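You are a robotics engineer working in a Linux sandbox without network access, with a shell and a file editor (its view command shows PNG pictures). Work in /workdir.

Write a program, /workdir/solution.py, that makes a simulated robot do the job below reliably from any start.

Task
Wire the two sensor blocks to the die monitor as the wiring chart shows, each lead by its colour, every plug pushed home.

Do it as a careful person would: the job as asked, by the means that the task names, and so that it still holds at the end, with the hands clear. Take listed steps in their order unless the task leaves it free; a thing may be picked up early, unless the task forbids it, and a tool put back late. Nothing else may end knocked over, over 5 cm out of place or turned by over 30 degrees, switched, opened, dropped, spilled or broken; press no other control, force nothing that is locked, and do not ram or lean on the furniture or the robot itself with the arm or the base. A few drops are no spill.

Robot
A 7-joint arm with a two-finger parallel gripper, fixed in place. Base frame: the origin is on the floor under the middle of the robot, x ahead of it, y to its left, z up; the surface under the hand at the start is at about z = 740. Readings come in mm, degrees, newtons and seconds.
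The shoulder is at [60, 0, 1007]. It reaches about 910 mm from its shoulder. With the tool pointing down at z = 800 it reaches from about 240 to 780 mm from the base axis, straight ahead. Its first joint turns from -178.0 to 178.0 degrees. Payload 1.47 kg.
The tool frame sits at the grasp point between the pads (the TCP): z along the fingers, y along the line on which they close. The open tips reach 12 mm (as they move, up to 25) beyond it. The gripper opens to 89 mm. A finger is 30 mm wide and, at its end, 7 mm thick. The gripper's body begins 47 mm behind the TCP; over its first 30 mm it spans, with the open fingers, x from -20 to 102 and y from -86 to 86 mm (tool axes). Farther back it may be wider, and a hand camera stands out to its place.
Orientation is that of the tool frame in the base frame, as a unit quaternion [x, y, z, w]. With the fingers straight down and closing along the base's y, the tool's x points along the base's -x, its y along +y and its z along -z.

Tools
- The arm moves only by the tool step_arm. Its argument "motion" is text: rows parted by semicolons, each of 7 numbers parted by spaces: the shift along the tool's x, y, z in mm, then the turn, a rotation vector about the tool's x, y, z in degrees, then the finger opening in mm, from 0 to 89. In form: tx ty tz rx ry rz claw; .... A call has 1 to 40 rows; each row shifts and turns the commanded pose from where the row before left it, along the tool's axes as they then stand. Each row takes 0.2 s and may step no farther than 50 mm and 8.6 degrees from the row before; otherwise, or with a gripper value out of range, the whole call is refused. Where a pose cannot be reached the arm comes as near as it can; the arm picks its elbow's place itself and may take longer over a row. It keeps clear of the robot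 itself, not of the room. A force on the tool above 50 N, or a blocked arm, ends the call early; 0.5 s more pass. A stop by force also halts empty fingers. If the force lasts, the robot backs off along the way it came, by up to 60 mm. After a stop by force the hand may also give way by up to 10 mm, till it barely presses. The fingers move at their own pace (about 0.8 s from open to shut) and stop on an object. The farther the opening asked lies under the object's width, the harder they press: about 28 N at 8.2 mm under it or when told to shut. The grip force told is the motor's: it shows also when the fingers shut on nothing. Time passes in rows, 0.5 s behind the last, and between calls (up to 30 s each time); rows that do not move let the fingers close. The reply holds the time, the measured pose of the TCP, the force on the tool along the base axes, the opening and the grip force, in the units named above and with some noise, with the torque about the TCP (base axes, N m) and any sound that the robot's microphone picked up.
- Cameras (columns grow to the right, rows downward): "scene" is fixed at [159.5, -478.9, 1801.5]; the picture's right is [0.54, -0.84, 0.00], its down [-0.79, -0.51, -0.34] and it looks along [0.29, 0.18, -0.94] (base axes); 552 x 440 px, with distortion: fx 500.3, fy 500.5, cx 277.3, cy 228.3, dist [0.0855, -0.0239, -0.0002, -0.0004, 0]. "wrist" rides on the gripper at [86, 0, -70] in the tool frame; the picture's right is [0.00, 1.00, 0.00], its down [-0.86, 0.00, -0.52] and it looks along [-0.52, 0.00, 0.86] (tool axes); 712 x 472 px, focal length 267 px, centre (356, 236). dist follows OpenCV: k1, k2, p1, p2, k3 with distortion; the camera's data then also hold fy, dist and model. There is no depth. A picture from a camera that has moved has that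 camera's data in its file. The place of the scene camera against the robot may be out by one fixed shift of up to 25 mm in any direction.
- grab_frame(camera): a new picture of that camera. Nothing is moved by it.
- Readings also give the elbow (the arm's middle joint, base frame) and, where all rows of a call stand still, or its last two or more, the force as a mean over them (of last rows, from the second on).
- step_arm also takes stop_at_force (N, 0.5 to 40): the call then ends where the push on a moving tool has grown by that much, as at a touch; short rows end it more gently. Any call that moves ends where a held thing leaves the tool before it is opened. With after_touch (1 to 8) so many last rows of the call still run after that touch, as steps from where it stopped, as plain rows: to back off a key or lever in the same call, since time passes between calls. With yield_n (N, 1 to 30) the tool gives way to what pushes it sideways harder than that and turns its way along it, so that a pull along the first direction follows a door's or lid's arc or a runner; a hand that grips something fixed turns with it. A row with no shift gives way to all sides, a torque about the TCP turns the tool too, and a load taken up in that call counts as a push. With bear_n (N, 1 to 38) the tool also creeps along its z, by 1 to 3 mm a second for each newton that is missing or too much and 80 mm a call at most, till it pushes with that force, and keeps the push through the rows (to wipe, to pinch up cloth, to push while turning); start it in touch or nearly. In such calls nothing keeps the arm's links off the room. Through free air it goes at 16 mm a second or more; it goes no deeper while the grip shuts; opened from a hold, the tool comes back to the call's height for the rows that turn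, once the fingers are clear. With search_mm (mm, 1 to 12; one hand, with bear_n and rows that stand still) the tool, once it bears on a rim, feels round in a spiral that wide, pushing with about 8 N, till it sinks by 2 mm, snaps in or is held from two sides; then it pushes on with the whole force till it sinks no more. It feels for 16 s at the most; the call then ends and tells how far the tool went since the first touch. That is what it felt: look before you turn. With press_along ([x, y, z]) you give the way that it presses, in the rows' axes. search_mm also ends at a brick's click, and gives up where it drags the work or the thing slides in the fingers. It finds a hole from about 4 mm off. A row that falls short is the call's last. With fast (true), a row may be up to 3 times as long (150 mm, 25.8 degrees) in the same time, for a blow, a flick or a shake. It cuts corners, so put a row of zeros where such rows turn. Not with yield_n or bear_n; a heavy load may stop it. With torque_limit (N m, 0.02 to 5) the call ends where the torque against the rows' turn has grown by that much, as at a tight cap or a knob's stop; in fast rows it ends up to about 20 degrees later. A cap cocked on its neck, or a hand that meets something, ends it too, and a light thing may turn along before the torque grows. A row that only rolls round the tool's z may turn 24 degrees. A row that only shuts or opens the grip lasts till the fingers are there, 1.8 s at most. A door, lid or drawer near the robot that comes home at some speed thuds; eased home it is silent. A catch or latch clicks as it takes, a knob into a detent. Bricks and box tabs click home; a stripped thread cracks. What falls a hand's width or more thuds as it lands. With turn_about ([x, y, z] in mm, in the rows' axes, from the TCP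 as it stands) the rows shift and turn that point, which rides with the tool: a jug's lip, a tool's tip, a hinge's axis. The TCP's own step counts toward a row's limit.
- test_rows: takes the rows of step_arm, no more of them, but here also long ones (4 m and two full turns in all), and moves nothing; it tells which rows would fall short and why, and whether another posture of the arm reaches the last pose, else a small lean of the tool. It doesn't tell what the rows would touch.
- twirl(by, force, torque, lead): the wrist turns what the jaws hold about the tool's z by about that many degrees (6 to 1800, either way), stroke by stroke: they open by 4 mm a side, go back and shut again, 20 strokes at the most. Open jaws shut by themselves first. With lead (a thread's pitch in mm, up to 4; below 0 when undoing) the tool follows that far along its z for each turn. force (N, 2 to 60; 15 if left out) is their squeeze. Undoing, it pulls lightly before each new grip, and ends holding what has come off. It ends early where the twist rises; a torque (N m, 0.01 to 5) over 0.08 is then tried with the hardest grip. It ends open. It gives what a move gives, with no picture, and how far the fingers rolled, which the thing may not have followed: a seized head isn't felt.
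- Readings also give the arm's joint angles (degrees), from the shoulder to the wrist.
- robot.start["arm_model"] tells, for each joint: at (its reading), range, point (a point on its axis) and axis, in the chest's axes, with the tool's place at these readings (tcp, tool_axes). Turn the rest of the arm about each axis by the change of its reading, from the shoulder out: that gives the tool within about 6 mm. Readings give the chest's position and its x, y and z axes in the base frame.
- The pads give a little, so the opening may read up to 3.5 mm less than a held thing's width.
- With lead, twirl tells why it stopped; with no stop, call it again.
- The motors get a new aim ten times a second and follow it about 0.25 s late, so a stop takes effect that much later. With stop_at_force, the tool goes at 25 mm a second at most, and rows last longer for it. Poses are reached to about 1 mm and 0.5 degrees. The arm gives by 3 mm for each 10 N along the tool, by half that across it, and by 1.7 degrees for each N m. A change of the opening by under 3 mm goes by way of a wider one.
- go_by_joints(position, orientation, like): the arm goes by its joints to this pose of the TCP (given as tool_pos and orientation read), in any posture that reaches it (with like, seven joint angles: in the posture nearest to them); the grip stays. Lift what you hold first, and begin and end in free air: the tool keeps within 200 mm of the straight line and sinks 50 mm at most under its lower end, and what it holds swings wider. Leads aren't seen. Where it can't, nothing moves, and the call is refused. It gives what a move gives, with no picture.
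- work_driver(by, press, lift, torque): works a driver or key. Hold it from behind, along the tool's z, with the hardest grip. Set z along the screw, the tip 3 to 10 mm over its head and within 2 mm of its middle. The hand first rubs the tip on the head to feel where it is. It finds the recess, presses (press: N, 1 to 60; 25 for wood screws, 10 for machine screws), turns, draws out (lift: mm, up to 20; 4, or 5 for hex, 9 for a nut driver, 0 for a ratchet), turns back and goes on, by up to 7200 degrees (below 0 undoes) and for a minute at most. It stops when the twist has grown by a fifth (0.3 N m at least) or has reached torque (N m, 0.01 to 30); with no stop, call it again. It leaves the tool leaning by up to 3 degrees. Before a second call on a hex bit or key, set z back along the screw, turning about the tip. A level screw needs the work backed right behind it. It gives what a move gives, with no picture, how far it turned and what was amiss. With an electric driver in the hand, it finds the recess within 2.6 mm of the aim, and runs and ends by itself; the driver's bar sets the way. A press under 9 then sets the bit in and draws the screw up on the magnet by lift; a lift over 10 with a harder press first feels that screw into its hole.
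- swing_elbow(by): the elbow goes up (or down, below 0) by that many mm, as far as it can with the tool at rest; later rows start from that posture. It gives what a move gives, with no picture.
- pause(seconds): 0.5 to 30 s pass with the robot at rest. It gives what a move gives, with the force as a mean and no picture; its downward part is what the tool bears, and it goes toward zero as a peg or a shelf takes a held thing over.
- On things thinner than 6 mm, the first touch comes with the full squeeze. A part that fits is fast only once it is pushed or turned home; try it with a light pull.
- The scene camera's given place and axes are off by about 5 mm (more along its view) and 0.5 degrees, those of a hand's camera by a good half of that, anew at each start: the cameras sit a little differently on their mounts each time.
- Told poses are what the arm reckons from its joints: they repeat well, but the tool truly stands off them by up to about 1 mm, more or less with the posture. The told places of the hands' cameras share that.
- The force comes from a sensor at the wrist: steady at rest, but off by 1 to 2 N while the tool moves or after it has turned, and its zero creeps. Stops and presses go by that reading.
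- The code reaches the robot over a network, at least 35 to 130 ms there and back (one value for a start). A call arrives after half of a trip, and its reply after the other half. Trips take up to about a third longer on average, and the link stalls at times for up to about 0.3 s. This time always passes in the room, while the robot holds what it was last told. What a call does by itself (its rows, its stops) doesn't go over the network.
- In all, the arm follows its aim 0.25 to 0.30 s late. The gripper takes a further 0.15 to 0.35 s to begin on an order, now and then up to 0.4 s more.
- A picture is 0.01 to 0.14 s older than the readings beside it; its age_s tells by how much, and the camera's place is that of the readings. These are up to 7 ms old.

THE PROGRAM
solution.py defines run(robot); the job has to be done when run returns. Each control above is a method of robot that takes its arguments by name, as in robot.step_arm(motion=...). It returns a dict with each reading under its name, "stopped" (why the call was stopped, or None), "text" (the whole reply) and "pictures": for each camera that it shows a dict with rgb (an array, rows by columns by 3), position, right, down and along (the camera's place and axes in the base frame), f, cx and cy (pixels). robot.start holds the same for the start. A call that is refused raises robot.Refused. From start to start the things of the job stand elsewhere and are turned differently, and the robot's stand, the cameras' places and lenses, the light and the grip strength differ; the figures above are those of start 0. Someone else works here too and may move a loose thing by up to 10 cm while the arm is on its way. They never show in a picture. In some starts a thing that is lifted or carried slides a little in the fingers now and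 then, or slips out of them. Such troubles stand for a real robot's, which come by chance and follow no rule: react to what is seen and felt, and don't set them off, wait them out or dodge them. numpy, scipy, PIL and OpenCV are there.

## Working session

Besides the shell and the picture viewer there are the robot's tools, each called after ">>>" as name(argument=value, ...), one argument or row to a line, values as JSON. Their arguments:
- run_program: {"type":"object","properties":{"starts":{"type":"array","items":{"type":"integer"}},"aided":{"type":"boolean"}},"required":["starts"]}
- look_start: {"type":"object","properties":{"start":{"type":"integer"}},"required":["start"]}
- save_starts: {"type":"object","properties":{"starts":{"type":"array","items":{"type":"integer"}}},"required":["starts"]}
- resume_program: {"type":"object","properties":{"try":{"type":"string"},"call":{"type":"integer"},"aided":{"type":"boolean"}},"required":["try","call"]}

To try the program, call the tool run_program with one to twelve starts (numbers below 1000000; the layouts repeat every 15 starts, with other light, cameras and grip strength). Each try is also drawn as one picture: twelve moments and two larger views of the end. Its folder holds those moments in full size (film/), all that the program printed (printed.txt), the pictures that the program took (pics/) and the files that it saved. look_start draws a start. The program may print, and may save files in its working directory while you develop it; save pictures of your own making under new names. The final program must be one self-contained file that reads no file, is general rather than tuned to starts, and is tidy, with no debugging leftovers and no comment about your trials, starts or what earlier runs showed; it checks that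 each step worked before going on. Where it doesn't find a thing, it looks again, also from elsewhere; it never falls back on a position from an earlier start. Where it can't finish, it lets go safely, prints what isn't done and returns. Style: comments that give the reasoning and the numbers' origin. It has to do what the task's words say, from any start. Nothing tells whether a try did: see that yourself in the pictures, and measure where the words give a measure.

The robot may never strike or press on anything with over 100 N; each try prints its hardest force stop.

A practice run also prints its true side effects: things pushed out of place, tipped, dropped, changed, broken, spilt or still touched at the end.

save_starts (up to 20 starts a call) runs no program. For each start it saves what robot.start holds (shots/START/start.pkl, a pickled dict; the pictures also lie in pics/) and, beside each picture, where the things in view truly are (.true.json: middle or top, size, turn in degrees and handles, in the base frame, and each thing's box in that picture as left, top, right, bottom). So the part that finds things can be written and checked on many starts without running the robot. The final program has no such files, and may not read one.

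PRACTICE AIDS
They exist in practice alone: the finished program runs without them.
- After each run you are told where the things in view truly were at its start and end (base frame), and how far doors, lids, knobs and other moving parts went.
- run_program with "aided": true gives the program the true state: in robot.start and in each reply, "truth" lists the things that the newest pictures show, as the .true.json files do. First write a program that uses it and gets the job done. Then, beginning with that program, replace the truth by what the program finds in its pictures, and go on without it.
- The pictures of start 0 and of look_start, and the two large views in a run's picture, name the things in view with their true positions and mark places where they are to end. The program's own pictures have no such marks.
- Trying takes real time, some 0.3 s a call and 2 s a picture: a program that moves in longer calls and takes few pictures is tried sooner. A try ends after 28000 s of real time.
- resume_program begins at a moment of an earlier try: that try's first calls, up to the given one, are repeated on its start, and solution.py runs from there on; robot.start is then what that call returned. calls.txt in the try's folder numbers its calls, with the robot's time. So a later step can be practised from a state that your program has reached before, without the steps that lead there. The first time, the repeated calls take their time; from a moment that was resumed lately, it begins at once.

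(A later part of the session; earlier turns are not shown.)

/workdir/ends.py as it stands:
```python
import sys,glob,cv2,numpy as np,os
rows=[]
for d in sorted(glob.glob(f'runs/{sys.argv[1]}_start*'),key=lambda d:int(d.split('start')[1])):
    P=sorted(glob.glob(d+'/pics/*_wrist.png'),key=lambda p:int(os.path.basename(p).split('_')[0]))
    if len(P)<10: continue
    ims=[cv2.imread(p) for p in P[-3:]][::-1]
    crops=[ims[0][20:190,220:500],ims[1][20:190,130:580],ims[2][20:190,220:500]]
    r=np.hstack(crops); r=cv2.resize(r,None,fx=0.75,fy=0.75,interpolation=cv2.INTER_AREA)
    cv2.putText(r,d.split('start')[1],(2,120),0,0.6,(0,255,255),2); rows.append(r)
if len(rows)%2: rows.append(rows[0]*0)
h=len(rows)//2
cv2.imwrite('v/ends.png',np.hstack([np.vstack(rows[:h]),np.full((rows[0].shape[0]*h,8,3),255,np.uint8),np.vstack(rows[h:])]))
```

>>> run_program(
  starts=[300,302,303,305,306,307,309,310,311,313,314,328],
)

```text
start 300: the program ran to its end; ended at 585 s after 281 calls; force stops 0; side effects: none; picture: runs/029_start300/film.png
truly, at the start (base frame, mm): yellow sensor lead middle [372.0, -24.0, 743.0]; yellow plug middle [357.0, 154.0, 747.0], turned 5.0 degrees; yellow plug middle [388.0, -202.0, 747.0], turned -175.0 degrees; red sensor lead middle [440.0, 10.0, 743.0]; red plug middle [448.0, 189.0, 747.0], turned -3.0 degrees; red plug middle [431.0, -168.0, 747.0], turned 177.0 degrees; blue sensor lead middle [523.0, 7.0, 743.0]; blue plug middle [508.0, 185.0, 747.0], turned 5.0 degrees; blue plug middle [538.0, -172.0, 747.0], turned -175.0 degrees; white sensor lead middle [467.0, -551.0, 744.0]; white plug middle [405.0, -383.0, 748.0], turned 19.0 degrees; white plug middle [529.0, -718.0, 747.0], turned -160.0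 degrees; orange sensor lead middle [436.0, -423.0, 743.0]; orange plug middle [427.0, -244.0, 747.0], turned 3.0 degrees; orange plug middle [446.0, -601.0, 747.0], turned -177.0 degrees; green sensor lead middle [485.0, -496.0, 745.0]
truly, at the end (base frame, mm): yellow sensor lead middle [454.0, -63.0, 768.0]; yellow plug middle [551.0, 0.0, 780.0], turned -90.0 degrees; yellow plug middle [551.0, -150.0, 780.0], turned -90.0 degrees; red sensor lead middle [451.0, -120.0, 767.0]; red plug middle [551.0, -80.0, 780.0], turned -90.0 degrees; red plug middle [551.0, -190.0, 780.0], turned -90.0 degrees; blue sensor lead middle [461.0, -126.0, 766.0]; blue plug middle [551.0, -40.0, 780.0], turned -90.0 degrees; blue plug middle [551.0, -230.0, 780.0], turned -90.0 degrees; white sensor lead middle [456.0, -358.0, 765.0]; white plug middle [551.0, -270.0, 780.0], turned -90.0 degrees; white plug middle [551.0, -420.0, 780.0], turned -89.0 degrees; orange sensor lead middle [461.0, -414.0, 770.0]; orange plug middle [551.0, -310.0, 780.0], turned -90.0 degrees; orange plug middle [551.0, -500.0, 780.0], turned -90.0 degrees; green sensor lead middle [451.0, -418.0, 767.0]
All twelve plugs are home, as the chart shows.

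start 302: the program ran to its end; ended at 565 s after 266 calls; force stops 0; side effects: none; picture: runs/029_start302/film.png
truly, at the start (base frame, mm): yellow sensor lead middle [254.0, 435.0, 743.0]; yellow plug middle [120.0, 553.0, 747.0], turned 49.0 degrees; yellow plug middle [389.0, 317.0, 747.0], turned -131.0 degrees; red sensor lead middle [416.0, 458.0, 743.0]; red plug middle [283.0, 577.0, 747.0], turned 48.0 degrees; red plug middle [550.0, 339.0, 747.0], turned -132.0 degrees; blue sensor lead middle [347.0, 575.0, 743.0]; blue plug middle [252.0, 727.0, 747.0], turned 32.0 degrees; blue plug middle [442.0, 424.0, 747.0], turned -148.0 degrees; white sensor lead middle [687.0, 125.0, 743.0]; white plug middle [556.0, 246.0, 747.0], turned 47.0 degrees; white plug middle [817.0, 1.0, 747.0], turned -134.0 degrees; orange sensor lead middle [573.0, 101.0, 743.0]; orange plug middle [471.0, 248.0, 747.0], turned 35.0 degrees; orange plug middle [676.0, -46.0, 747.0], turned -145.0 degrees; green sensor lead middle [574.0, 248.0, 743.0]
truly, at the end (base frame, mm): yellow sensor lead middle [331.0, 454.0, 767.0]; yellow plug middle [354.0, 566.0, 780.0], turned -45.0 degrees; yellow plug middle [460.0, 460.0, 780.0], turned -45.0 degrees; red sensor lead middle [381.0, 436.0, 759.0]; red plug middle [411.0, 510.0, 780.0], turned -45.0 degrees; red plug middle [489.0, 432.0, 780.0], turned -45.0 degrees; blue sensor lead middle [390.0, 430.0, 763.0]; blue plug middle [382.0, 538.0, 780.0], turned -45.0 degrees; blue plug middle [517.0, 404.0, 780.0], turned -46.0 degrees; white sensor lead middle [551.0, 245.0, 770.0]; white plug middle [545.0, 375.0, 780.0], turned -45.0 degrees; white plug middle [651.0, 269.0, 780.0], turned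 -45.0 degrees; orange sensor lead middle [577.0, 218.0, 763.0]; orange plug middle [573.0, 347.0, 780.0], turned -45.0 degrees; orange plug middle [708.0, 213.0, 780.0], turned -45.0 degrees; green sensor lead middle [577.0, 212.0, 764.0]
All twelve plugs are home, as the chart shows.

start 303: the program ran to its end; ended at 539 s after 263 calls; force stops 0; side effects: none; picture: runs/029_start303/film.png
truly, at the start (base frame, mm): yellow sensor lead middle [274.0, 202.0, 743.0]; yellow plug middle [147.0, 328.0, 747.0], turned 45.0 degrees; yellow plug middle [401.0, 76.0, 747.0], turned -135.0 degrees; red sensor lead middle [313.0, 260.0, 743.0]; red plug middle [193.0, 393.0, 747.0], turned 42.0 degrees; red plug middle [433.0, 128.0, 747.0], turned -138.0 degrees; blue sensor lead middle [353.0, 359.0, 743.0]; blue plug middle [215.0, 472.0, 747.0], turned 51.0 degrees; blue plug middle [491.0, 246.0, 747.0], turned -129.0 degrees; white sensor lead middle [648.0, -108.0, 743.0]; white plug middle [529.0, 25.0, 747.0], turned 42.0 degrees; white plug middle [767.0, -242.0, 747.0], turned -138.0 degrees; orange sensor lead middle [736.0, 25.0, 743.0]; orange plug middle [609.0, 150.0, 747.0], turned 46.0 degrees; orange plug middle [864.0, -100.0, 747.0], turned -134.0 degrees; green sensor lead middle [612.0, -9.0, 743.0]
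truly, at the end (base frame, mm): yellow sensor lead middle [366.0, 277.0, 768.0]; yellow plug middle [390.0, 390.0, 780.0], turned -45.0 degrees; yellow plug middle [496.0, 284.0, 780.0], turned -45.0 degrees; red sensor lead middle [404.0, 234.0, 766.0]; red plug middle [446.0, 333.0, 780.0], turned -45.0 degrees; red plug middle [524.0, 255.0, 780.0], turned -45.0 degrees; blue sensor lead middle [416.0, 237.0, 766.0]; blue plug middle [418.0, 361.0, 780.0], turned -45.0 degrees; blue plug middle [552.0, 227.0, 780.0], turned -45.0 degrees; white sensor lead middle [574.0, 68.0, 771.0]; white plug middle [581.0, 199.0, 780.0], turned -45.0 degrees; white plug middle [687.0, 93.0, 780.0], turned -45.0 degrees; orange sensor lead middle [619.0, 34.0, 767.0]; orange plug middle [609.0, 170.0, 780.0], turned -45.0 degrees; orange plug middle [743.0, 36.0, 780.0], turned -45.0 degrees; green sensor lead middle [616.0, 22.0, 767.0]
All twelve plugs are home, as the chart shows.

start 305: the program ran to its end; ended at 579 s after 286 calls; force stops 0; side effects: none; picture: runs/029_start305/film.png
truly, at the start (base frame, mm): yellow sensor lead middle [203.0, 468.0, 743.0]; yellow plug middle [88.0, 605.0, 747.0], turned 40.0 degrees; yellow plug middle [318.0, 331.0, 747.0], turned -140.0 degrees; red sensor lead middle [237.0, 513.0, 743.0]; red plug middle [128.0, 655.0, 747.0], turned 37.0 degrees; red plug middle [345.0, 371.0, 747.0], turned -143.0 degrees; blue sensor lead middle [288.0, 545.0, 743.0]; blue plug middle [172.0, 681.0, 747.0], turned 40.0 degrees; blue plug middle [403.0, 408.0, 747.0], turned -140.0 degrees; white sensor lead middle [635.0, 129.0, 743.0]; white plug middle [477.0, 214.0, 747.0], turned 62.0 degrees; white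 plug middle [792.0, 45.0, 747.0], turned -118.0 degrees; orange sensor lead middle [580.0, 286.0, 743.0]; orange plug middle [456.0, 415.0, 747.0], turned 44.0 degrees; orange plug middle [703.0, 157.0, 747.0], turned -136.0 degrees; green sensor lead middle [668.0, 225.0, 744.0]
truly, at the end (base frame, mm): yellow sensor lead middle [295.0, 489.0, 767.0]; yellow plug middle [319.0, 602.0, 780.0], turned -45.0 degrees; yellow plug middle [425.0, 496.0, 780.0], turned -45.0 degrees; red sensor lead middle [334.0, 446.0, 765.0]; red plug middle [375.0, 545.0, 780.0], turned -45.0 degrees; red plug middle [453.0, 467.0, 780.0], turned -45.0 degrees; blue sensor lead middle [345.0, 449.0, 764.0]; blue plug middle [347.0, 573.0, 780.0], turned -45.0 degrees; blue plug middle [481.0, 439.0, 780.0], turned -45.0 degrees; white sensor lead middle [516.0, 279.0, 768.0]; white plug middle [510.0, 411.0, 780.0], turned -45.0 degrees; white plug middle [616.0, 304.0, 779.0], turned -44.0 degrees; orange sensor lead middle [544.0, 248.0, 765.0]; orange plug middle [538.0, 382.0, 780.0], turned -45.0 degrees; orange plug middle [672.0, 248.0, 780.0], turned -45.0 degrees; green sensor lead middle [549.0, 234.0, 763.0]
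All twelve plugs are home, as the chart shows.

start 306: the program ran to its end; ended at 506 s after 245 calls; force stops 0; side effects: none; picture: runs/029_start306/film.png
truly, at the start (base frame, mm): yellow sensor lead middle [186.0, 553.0, 743.0]; yellow plug middle [92.0, 705.0, 747.0], turned 32.0 degrees; yellow plug middle [280.0, 400.0, 747.0], turned -148.0 degrees; red sensor lead middle [312.0, 578.0, 743.0]; red plug middle [184.0, 703.0, 747.0], turned 46.0 degrees; red plug middle [440.0, 453.0, 747.0], turned -134.0 degrees; blue sensor lead middle [266.0, 508.0, 743.0]; blue plug middle [158.0, 651.0, 747.0], turned 37.0 degrees; blue plug middle [373.0, 365.0, 747.0], turned -143.0 degrees; white sensor lead middle [602.0, 108.0, 745.0]; white plug middle [448.0, 200.0, 747.0], turned 58.0 degrees; white plug middle [754.0, 13.0, 747.0], turned -122.0 degrees; orange sensor lead middle [530.0, 150.0, 743.0]; orange plug middle [432.0, 300.0, 747.0], turned 34.0 degrees; orange plug middle [627.0, 0.0, 747.0], turned -147.0 degrees; green sensor lead middle [587.0, 223.0, 743.0]
truly, at the end (base frame, mm): yellow sensor lead middle [295.0, 489.0, 768.0]; yellow plug middle [319.0, 602.0, 780.0], turned -45.0 degrees; yellow plug middle [425.0, 496.0, 780.0], turned -45.0 degrees; red sensor lead middle [334.0, 448.0, 762.0]; red plug middle [375.0, 545.0, 780.0], turned -45.0 degrees; red plug middle [453.0, 467.0, 780.0], turned -45.0 degrees; blue sensor lead middle [345.0, 448.0, 767.0]; blue plug middle [347.0, 573.0, 779.0], turned -45.0 degrees; blue plug middle [481.0, 439.0, 780.0], turned -45.0 degrees; white sensor lead middle [503.0, 281.0, 766.0]; white plug middle [510.0, 411.0, 779.0], turned -45.0 degrees;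 white plug middle [616.0, 305.0, 780.0], turned -45.0 degrees; orange sensor lead middle [547.0, 245.0, 770.0]; orange plug middle [538.0, 382.0, 780.0], turned -45.0 degrees; orange plug middle [673.0, 248.0, 780.0], turned -45.0 degrees; green sensor lead middle [546.0, 235.0, 762.0]
All twelve plugs are home, as the chart shows.

start 307: the program ran to its end; ended at 521 s after 246 calls; force stops 0; side effects: none; picture: runs/029_start307/film.png
truly, at the start (base frame, mm): yellow sensor lead middle [238.0, 442.0, 743.0]; yellow plug middle [106.0, 550.0, 747.0], turned 39.0 degrees; yellow plug middle [376.0, 338.0, 747.0], turned -136.0 degrees; red sensor lead middle [272.0, 432.0, 745.0]; red plug middle [176.0, 584.0, 747.0], turned 39.0 degrees; red plug middle [362.0, 275.0, 747.0], turned -146.0 degrees; blue sensor lead middle [344.0, 488.0, 743.0]; blue plug middle [246.0, 637.0, 747.0], turned 33.0 degrees; blue plug middle [443.0, 338.0, 747.0], turned -147.0 degrees; white sensor lead middle [541.0, 106.0, 743.0]; white plug middle [403.0, 219.0, 747.0], turned 51.0 degrees; white plug middle [680.0, -7.0, 747.0], turned -129.0 degrees; orange sensor lead middle [630.0, 113.0, 743.0]; orange plug middle [507.0, 244.0, 747.0], turned 43.0 degrees; orange plug middle [753.0, -17.0, 747.0], turned -137.0 degrees; green sensor lead middle [693.0, 199.0, 743.0]
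truly, at the end (base frame, mm): yellow sensor lead middle [330.0, 454.0, 765.0]; yellow plug middle [354.0, 566.0, 780.0], turned -45.0 degrees; yellow plug middle [460.0, 460.0, 780.0], turned -45.0 degrees; red sensor lead middle [368.0, 411.0, 767.0]; red plug middle [411.0, 510.0, 780.0], turned -45.0 degrees; red plug middle [489.0, 432.0, 780.0], turned -45.0 degrees; blue sensor lead middle [381.0, 414.0, 764.0]; blue plug middle [382.0, 538.0, 780.0], turned -45.0 degrees; blue plug middle [517.0, 404.0, 780.0], turned -45.0 degrees; white sensor lead middle [538.0, 245.0, 770.0]; white plug middle [545.0, 375.0, 780.0], turned -45.0 degrees; white plug middle [651.0, 269.0, 780.0], turned -45.0 degrees; orange sensor lead middle [583.0, 210.0, 768.0]; orange plug middle [573.0, 347.0, 779.0], turned -45.0 degrees; orange plug middle [708.0, 213.0, 780.0], turned -45.0 degrees; green sensor lead middle [582.0, 199.0, 763.0]
All twelve plugs are home, as the chart shows.

start 309: the program ran to its end; ended at 554 s after 264 calls; force stops 0; side effects: none; picture: runs/029_start309/film.png
truly, at the start (base frame, mm): yellow sensor lead middle [279.0, 365.0, 743.0]; yellow plug middle [165.0, 502.0, 747.0], turned 40.0 degrees; yellow plug middle [394.0, 228.0, 747.0], turned -140.0 degrees; red sensor lead middle [347.0, 550.0, 743.0]; red plug middle [217.0, 673.0, 747.0], turned 47.0 degrees; red plug middle [477.0, 427.0, 747.0], turned -133.0 degrees; blue sensor lead middle [350.0, 447.0, 743.0]; blue plug middle [229.0, 578.0, 747.0], turned 43.0 degrees; blue plug middle [472.0, 315.0, 747.0], turned -137.0 degrees; white sensor lead middle [619.0, 43.0, 743.0]; white plug middle [489.0, 166.0, 747.0], turned 46.0 degrees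; white plug middle [748.0, -80.0, 747.0], turned -134.0 degrees; orange sensor lead middle [684.0, 150.0, 745.0]; orange plug middle [526.0, 237.0, 747.0], turned 57.0 degrees; orange plug middle [846.0, 74.0, 747.0], turned -115.0 degrees; green sensor lead middle [690.0, 142.0, 743.0]
truly, at the end (base frame, mm): yellow sensor lead middle [365.0, 418.0, 770.0]; yellow plug middle [390.0, 531.0, 780.0], turned -45.0 degrees; yellow plug middle [496.0, 425.0, 780.0], turned -45.0 degrees; red sensor lead middle [404.0, 378.0, 762.0]; red plug middle [446.0, 474.0, 780.0], turned -45.0 degrees; red plug middle [524.0, 397.0, 780.0], turned -45.0 degrees; blue sensor lead middle [415.0, 377.0, 771.0]; blue plug middle [418.0, 503.0, 780.0], turned -45.0 degrees; blue plug middle [552.0, 368.0, 780.0], turned -45.0 degrees; white sensor lead middle [574.0, 210.0, 769.0]; white plug middle [581.0, 340.0, 780.0], turned -45.0 degrees; white plug middle [687.0, 234.0, 780.0], turned -45.0 degrees; orange sensor lead middle [619.0, 175.0, 767.0]; orange plug middle [609.0, 312.0, 780.0], turned -45.0 degrees; orange plug middle [743.0, 177.0, 780.0], turned -45.0 degrees; green sensor lead middle [617.0, 163.0, 765.0]
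All twelve plugs are home, as the chart shows.

start 310: the program ran to its end; ended at 575 s after 276 calls; force stops 0; side effects: none; picture: runs/029_start310/film.png
truly, at the start (base frame, mm): yellow sensor lead middle [267.0, 325.0, 743.0]; yellow plug middle [122.0, 430.0, 747.0], turned 54.0 degrees; yellow plug middle [412.0, 221.0, 747.0], turned -126.0 degrees; red sensor lead middle [334.0, 353.0, 743.0]; red plug middle [199.0, 471.0, 747.0], turned 49.0 degrees; red plug middle [469.0, 236.0, 747.0], turned -131.0 degrees; blue sensor lead middle [424.0, 428.0, 743.0]; blue plug middle [353.0, 591.0, 747.0], turned 25.0 degrees; blue plug middle [504.0, 266.0, 747.0], turned -155.0 degrees; white sensor lead middle [588.0, 23.0, 743.0]; white plug middle [450.0, 136.0, 747.0], turned 51.0 degrees; white plug middle [727.0, -89.0, 747.0], turned -129.0 degrees; orange sensor lead middle [511.0, 46.0, 743.0]; orange plug middle [390.0, 178.0, 747.0], turned 43.0 degrees; orange plug middle [633.0, -85.0, 747.0], turned -137.0 degrees; green sensor lead middle [704.0, 79.0, 743.0]
truly, at the end (base frame, mm): yellow sensor lead middle [369.0, 342.0, 767.0]; yellow plug middle [390.0, 460.0, 780.0], turned -45.0 degrees; yellow plug middle [496.0, 354.0, 780.0], turned -45.0 degrees; red sensor lead middle [403.0, 306.0, 767.0]; red plug middle [446.0, 404.0, 780.0], turned -45.0 degrees; red plug middle [524.0, 326.0, 780.0], turned -45.0 degrees; blue sensor lead middle [415.0, 310.0, 768.0]; blue plug middle [418.0, 432.0, 780.0], turned -45.0 degrees; blue plug middle [552.0, 298.0, 780.0], turned -45.0 degrees; white sensor lead middle [574.0, 139.0, 768.0]; white plug middle [581.0, 269.0, 780.0], turned -45.0 degrees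; white plug middle [687.0, 163.0, 780.0], turned -45.0 degrees; orange sensor lead middle [618.0, 104.0, 770.0]; orange plug middle [609.0, 241.0, 780.0], turned -45.0 degrees; orange plug middle [743.0, 107.0, 780.0], turned -45.0 degrees; green sensor lead middle [618.0, 92.0, 764.0]
Socket B: no grip: the fingers stood 1 mm short and 0 mm apart.
All twelve plugs are home, as the chart shows.

start 311: the program ran to its end; ended at 668 s after 321 calls; force stops 0; side effects: none; picture: runs/029_start311/film.png
truly, at the start (base frame, mm): yellow sensor lead middle [215.0, 367.0, 743.0]; yellow plug middle [99.0, 504.0, 747.0], turned 40.0 degrees; yellow plug middle [330.0, 231.0, 747.0], turned -140.0 degrees; red sensor lead middle [254.0, 415.0, 743.0]; red plug middle [124.0, 537.0, 747.0], turned 47.0 degrees; red plug middle [385.0, 293.0, 747.0], turned -133.0 degrees; blue sensor lead middle [291.0, 444.0, 743.0]; blue plug middle [162.0, 568.0, 747.0], turned 46.0 degrees; blue plug middle [420.0, 320.0, 747.0], turned -134.0 degrees; white sensor lead middle [513.0, 61.0, 743.0]; white plug middle [387.0, 187.0, 747.0], turned 45.0 degrees; white plug middle [640.0, -65.0, 747.0], turned -135.0 degrees; orange sensor lead middle [608.0, 129.0, 743.0]; orange plug middle [531.0, 286.0, 747.0], turned 32.0 degrees; orange plug middle [698.0, -16.0, 747.0], turned -137.0 degrees; green sensor lead middle [596.0, 138.0, 745.0]
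truly, at the end (base frame, mm): yellow sensor lead middle [295.0, 419.0, 767.0]; yellow plug middle [319.0, 531.0, 780.0], turned -45.0 degrees; yellow plug middle [425.0, 425.0, 780.0], turned -45.0 degrees; red sensor lead middle [333.0, 375.0, 765.0]; red plug middle [375.0, 474.0, 780.0], turned -45.0 degrees; red plug middle [453.0, 397.0, 780.0], turned -45.0 degrees; blue sensor lead middle [345.0, 378.0, 765.0]; blue plug middle [347.0, 503.0, 780.0], turned -45.0 degrees; blue plug middle [481.0, 368.0, 780.0], turned -45.0 degrees; white sensor lead middle [503.0, 210.0, 768.0]; white plug middle [510.0, 340.0, 780.0], turned -45.0 degrees; white plug middle [616.0, 234.0, 779.0], turned -44.0 degrees; orange sensor lead middle [546.0, 176.0, 767.0]; orange plug middle [538.0, 312.0, 780.0], turned -45.0 degrees; orange plug middle [672.0, 178.0, 780.0], turned -45.0 degrees; green sensor lead middle [546.0, 164.0, 764.0]
All twelve plugs are home, as the chart shows.

start 313: the program ran to its end; ended at 621 s after 296 calls; force stops 0; side effects: none; picture: runs/029_start313/film.png
truly, at the start (base frame, mm): yellow sensor lead middle [464.0, 445.0, 743.0]; yellow plug middle [329.0, 563.0, 747.0], turned 54.0 degrees; yellow plug middle [577.0, 307.0, 747.0], turned -146.0 degrees; red sensor lead middle [288.0, 468.0, 743.0]; red plug middle [157.0, 589.0, 747.0], turned 47.0 degrees; red plug middle [420.0, 346.0, 747.0], turned -133.0 degrees; blue sensor lead middle [338.0, 512.0, 743.0]; blue plug middle [231.0, 654.0, 747.0], turned 37.0 degrees; blue plug middle [447.0, 371.0, 747.0], turned -142.0 degrees; white sensor lead middle [555.0, 96.0, 743.0]; white plug middle [423.0, 216.0, 747.0], turned 46.0 degrees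; white plug middle [678.0, -35.0, 747.0], turned -134.0 degrees; orange sensor lead middle [469.0, 147.0, 748.0]; orange plug middle [345.0, 277.0, 747.0], turned 45.0 degrees; orange plug middle [597.0, 23.0, 747.0], turned -135.0 degrees; green sensor lead middle [604.0, 240.0, 743.0]
truly, at the end (base frame, mm): yellow sensor lead middle [331.0, 453.0, 765.0]; yellow plug middle [354.0, 566.0, 780.0], turned -45.0 degrees; yellow plug middle [460.0, 460.0, 780.0], turned -45.0 degrees; red sensor lead middle [368.0, 411.0, 769.0]; red plug middle [411.0, 510.0, 780.0], turned -45.0 degrees; red plug middle [489.0, 432.0, 780.0], turned -45.0 degrees; blue sensor lead middle [380.0, 415.0, 767.0]; blue plug middle [383.0, 538.0, 780.0], turned -45.0 degrees; blue plug middle [517.0, 404.0, 780.0], turned -45.0 degrees; white sensor lead middle [540.0, 243.0, 771.0]; white plug middle [545.0, 375.0, 780.0], turned -44.0 degrees; white plug middle [651.0, 269.0, 780.0], turned -45.0 degrees; orange sensor lead middle [581.0, 211.0, 772.0]; orange plug middle [573.0, 347.0, 780.0], turned -45.0 degrees; orange plug middle [708.0, 213.0, 780.0], turned -45.0 degrees; green sensor lead middle [588.0, 199.0, 766.0]
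All twelve plugs are home, as the chart shows.

start 314: the program ran to its end; ended at 566 s after 266 calls; force stops 0; side effects: none; picture: runs/029_start314/film.png
truly, at the start (base frame, mm): yellow sensor lead middle [267.0, 419.0, 743.0]; yellow plug middle [150.0, 554.0, 747.0], turned 41.0 degrees; yellow plug middle [384.0, 284.0, 747.0], turned -139.0 degrees; red sensor lead middle [331.0, 436.0, 743.0]; red plug middle [204.0, 562.0, 747.0], turned 45.0 degrees; red plug middle [458.0, 310.0, 747.0], turned -135.0 degrees; blue sensor lead middle [396.0, 515.0, 743.0]; blue plug middle [291.0, 660.0, 747.0], turned 36.0 degrees; blue plug middle [501.0, 370.0, 747.0], turned -144.0 degrees; white sensor lead middle [587.0, 78.0, 743.0]; white plug middle [450.0, 193.0, 747.0], turned 50.0 degrees; white plug middle [723.0, -38.0, 747.0], turned -130.0 degrees; orange sensor lead middle [654.0, 87.0, 743.0]; orange plug middle [512.0, 196.0, 747.0], turned 52.0 degrees; orange plug middle [795.0, -23.0, 747.0], turned -128.0 degrees; green sensor lead middle [754.0, 155.0, 743.0]
truly, at the end (base frame, mm): yellow sensor lead middle [366.0, 419.0, 767.0]; yellow plug middle [390.0, 531.0, 780.0], turned -45.0 degrees; yellow plug middle [496.0, 425.0, 780.0], turned -45.0 degrees; red sensor lead middle [404.0, 376.0, 764.0]; red plug middle [446.0, 474.0, 780.0], turned -45.0 degrees; red plug middle [524.0, 397.0, 780.0], turned -45.0 degrees; blue sensor lead middle [416.0, 378.0, 765.0]; blue plug middle [418.0, 503.0, 780.0], turned -45.0 degrees; blue plug middle [552.0, 368.0, 780.0], turned -45.0 degrees; white sensor lead middle [573.0, 210.0, 771.0]; white plug middle [581.0, 340.0, 780.0], turned -45.0 degrees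; white plug middle [687.0, 234.0, 780.0], turned -45.0 degrees; orange sensor lead middle [618.0, 175.0, 770.0]; orange plug middle [609.0, 312.0, 780.0], turned -45.0 degrees; orange plug middle [743.0, 177.0, 780.0], turned -45.0 degrees; green sensor lead middle [617.0, 164.0, 764.0]
All twelve plugs are home, as the chart shows.

start 328: the program ran to its end; ended at 630 s after 301 calls; force stops 0; side effects: none; picture: runs/029_start328/film.png
truly, at the start (base frame, mm): yellow sensor lead middle [464.0, 445.0, 743.0]; yellow plug middle [329.0, 563.0, 747.0], turned 54.0 degrees; yellow plug middle [577.0, 307.0, 747.0], turned -146.0 degrees; red sensor lead middle [288.0, 468.0, 743.0]; red plug middle [157.0, 589.0, 747.0], turned 47.0 degrees; red plug middle [420.0, 346.0, 747.0], turned -133.0 degrees; blue sensor lead middle [338.0, 512.0, 743.0]; blue plug middle [231.0, 654.0, 747.0], turned 37.0 degrees; blue plug middle [447.0, 371.0, 747.0], turned -142.0 degrees; white sensor lead middle [555.0, 96.0, 743.0]; white plug middle [423.0, 216.0, 747.0], turned 46.0 degrees; white plug middle [678.0, -35.0, 747.0], turned -134.0 degrees; orange sensor lead middle [469.0, 147.0, 748.0]; orange plug middle [345.0, 277.0, 747.0], turned 45.0 degrees; orange plug middle [597.0, 23.0, 747.0], turned -135.0 degrees; green sensor lead middle [604.0, 240.0, 743.0]
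truly, at the end (base frame, mm): yellow sensor lead middle [335.0, 448.0, 764.0]; yellow plug middle [354.0, 566.0, 780.0], turned -45.0 degrees; yellow plug middle [460.0, 460.0, 780.0], turned -45.0 degrees; red sensor lead middle [365.0, 425.0, 768.0]; red plug middle [411.0, 510.0, 780.0], turned -45.0 degrees; red plug middle [489.0, 432.0, 780.0], turned -45.0 degrees; blue sensor lead middle [379.0, 414.0, 771.0]; blue plug middle [382.0, 538.0, 780.0], turned -45.0 degrees; blue plug middle [517.0, 404.0, 780.0], turned -45.0 degrees; white sensor lead middle [539.0, 245.0, 769.0]; white plug middle [545.0, 375.0, 780.0], turned -45.0 degrees; white plug middle [651.0, 269.0, 780.0], turned -45.0 degrees; orange sensor lead middle [582.0, 210.0, 775.0]; orange plug middle [573.0, 347.0, 780.0], turned -45.0 degrees; orange plug middle [708.0, 213.0, 780.0], turned -45.0 degrees; green sensor lead middle [579.0, 201.0, 766.0]
All twelve plugs are home, as the chart shows.
```

```bash
cd /workdir && md5sum solution.py runs/029_start300/solution.py && python ends.py 029 && grep -h -v "^All twelve" runs/029*/printed.txt; grep -il -e thud -e crack -e '\bpop' runs/029*/calls.txt runs/028*/notes.txt; ls runs/029_start310/pics/*.png | xargs -n1 basename | tr '\n' ' '
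```

```text
2067e219e32576b9dbed65bc8f063513  solution.py
2067e219e32576b9dbed65bc8f063513  runs/029_start300/solution.py
Socket B: no grip: the fingers stood 1 mm short and 0 mm apart.
000_scene.png 000_wrist.png 003_wrist.png 005_wrist.png 009_wrist.png 011_wrist.png 016_wrist.png 018_wrist.png 022_wrist.png 025_wrist.png 035_wrist.png 045_wrist.png 049_wrist.png 059_wrist.png 069_wrist.png 073_wrist.png 082_wrist.png 092_wrist.png 095_wrist.png 104_wrist.png 114_wrist.png 117_wrist.png 135_wrist.png 138_wrist.png 148_wrist.png 157_wrist.png 160_wrist.png 168_wrist.png 177_wrist.png 180_wrist.png 191_wrist.png 194_wrist.png 203_wrist.png 211_wrist.png 215_wrist.png 223_wrist.png 231_wrist.png 235_wrist.png 242_wrist.png 251_wrist.png 254_wrist.png 262_wrist.png 271_wrist.png 274_wrist.png 282_wrist.png 290_wrist.png 293_wrist.png 301_wrist.png 311_wrist.png 315_wrist.png 319_wrist.png 
```

View /workdir/v/ends.png

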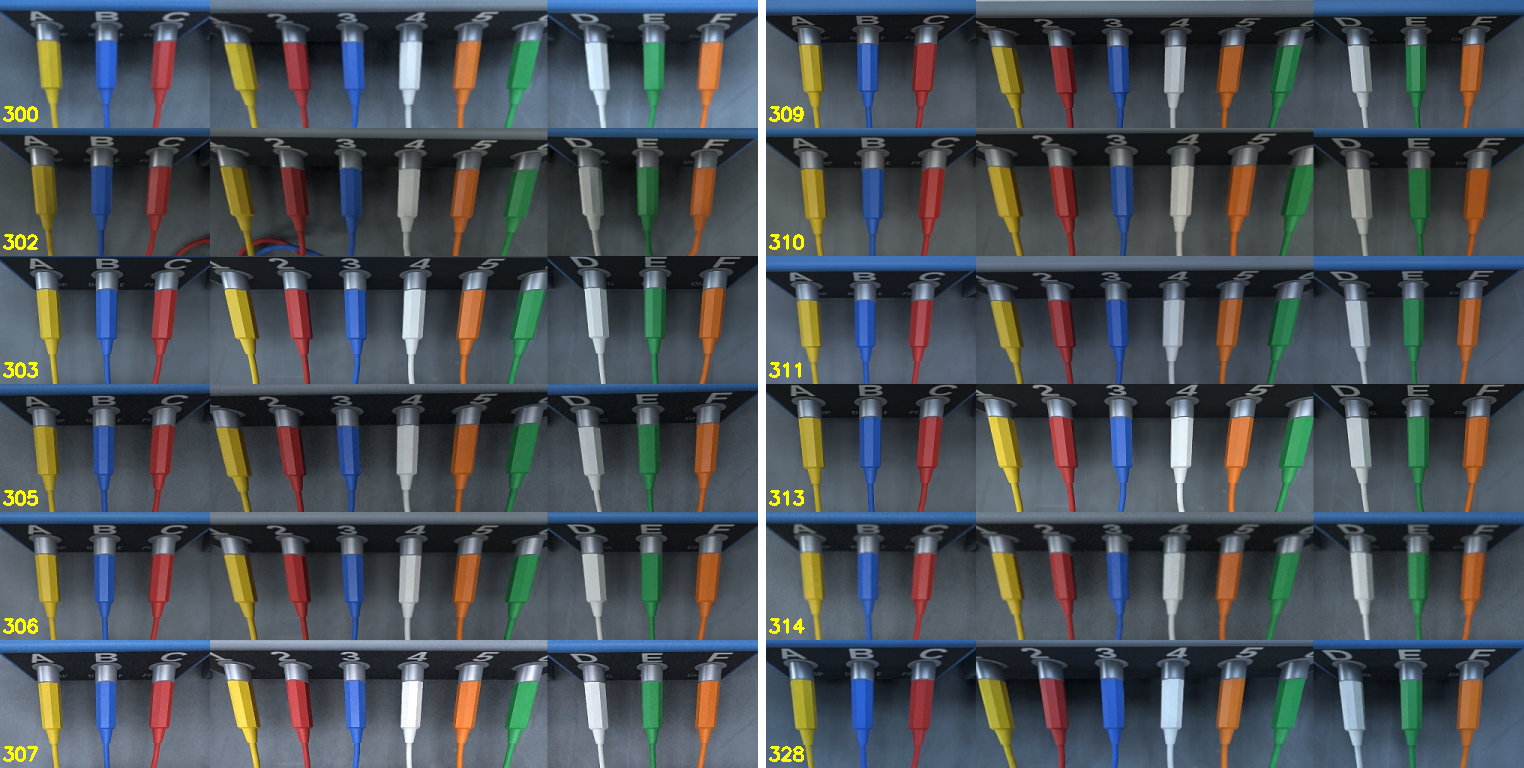

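View /workdir/runs/029_start310/film.png

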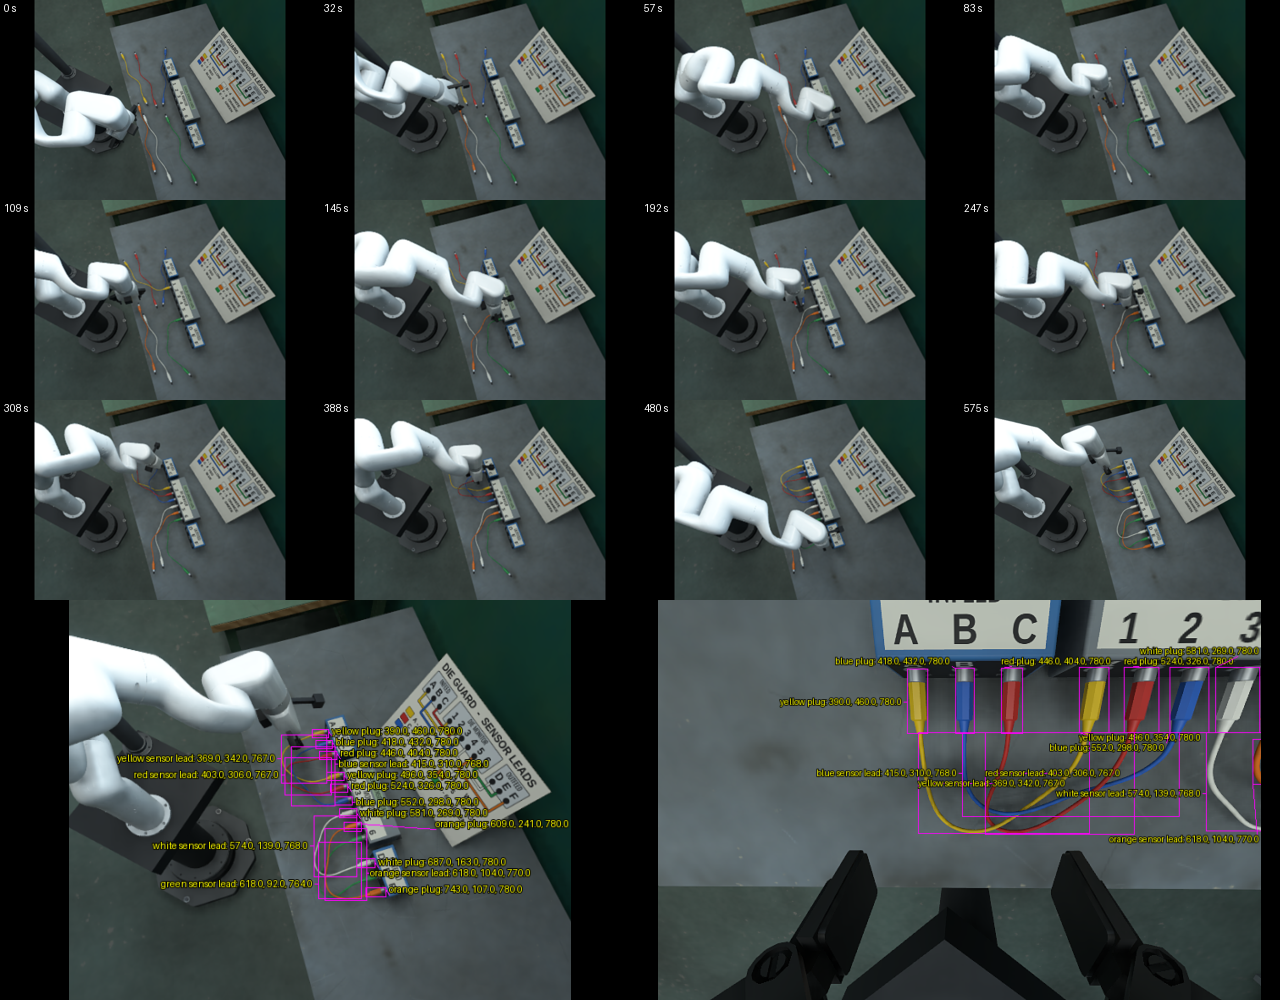

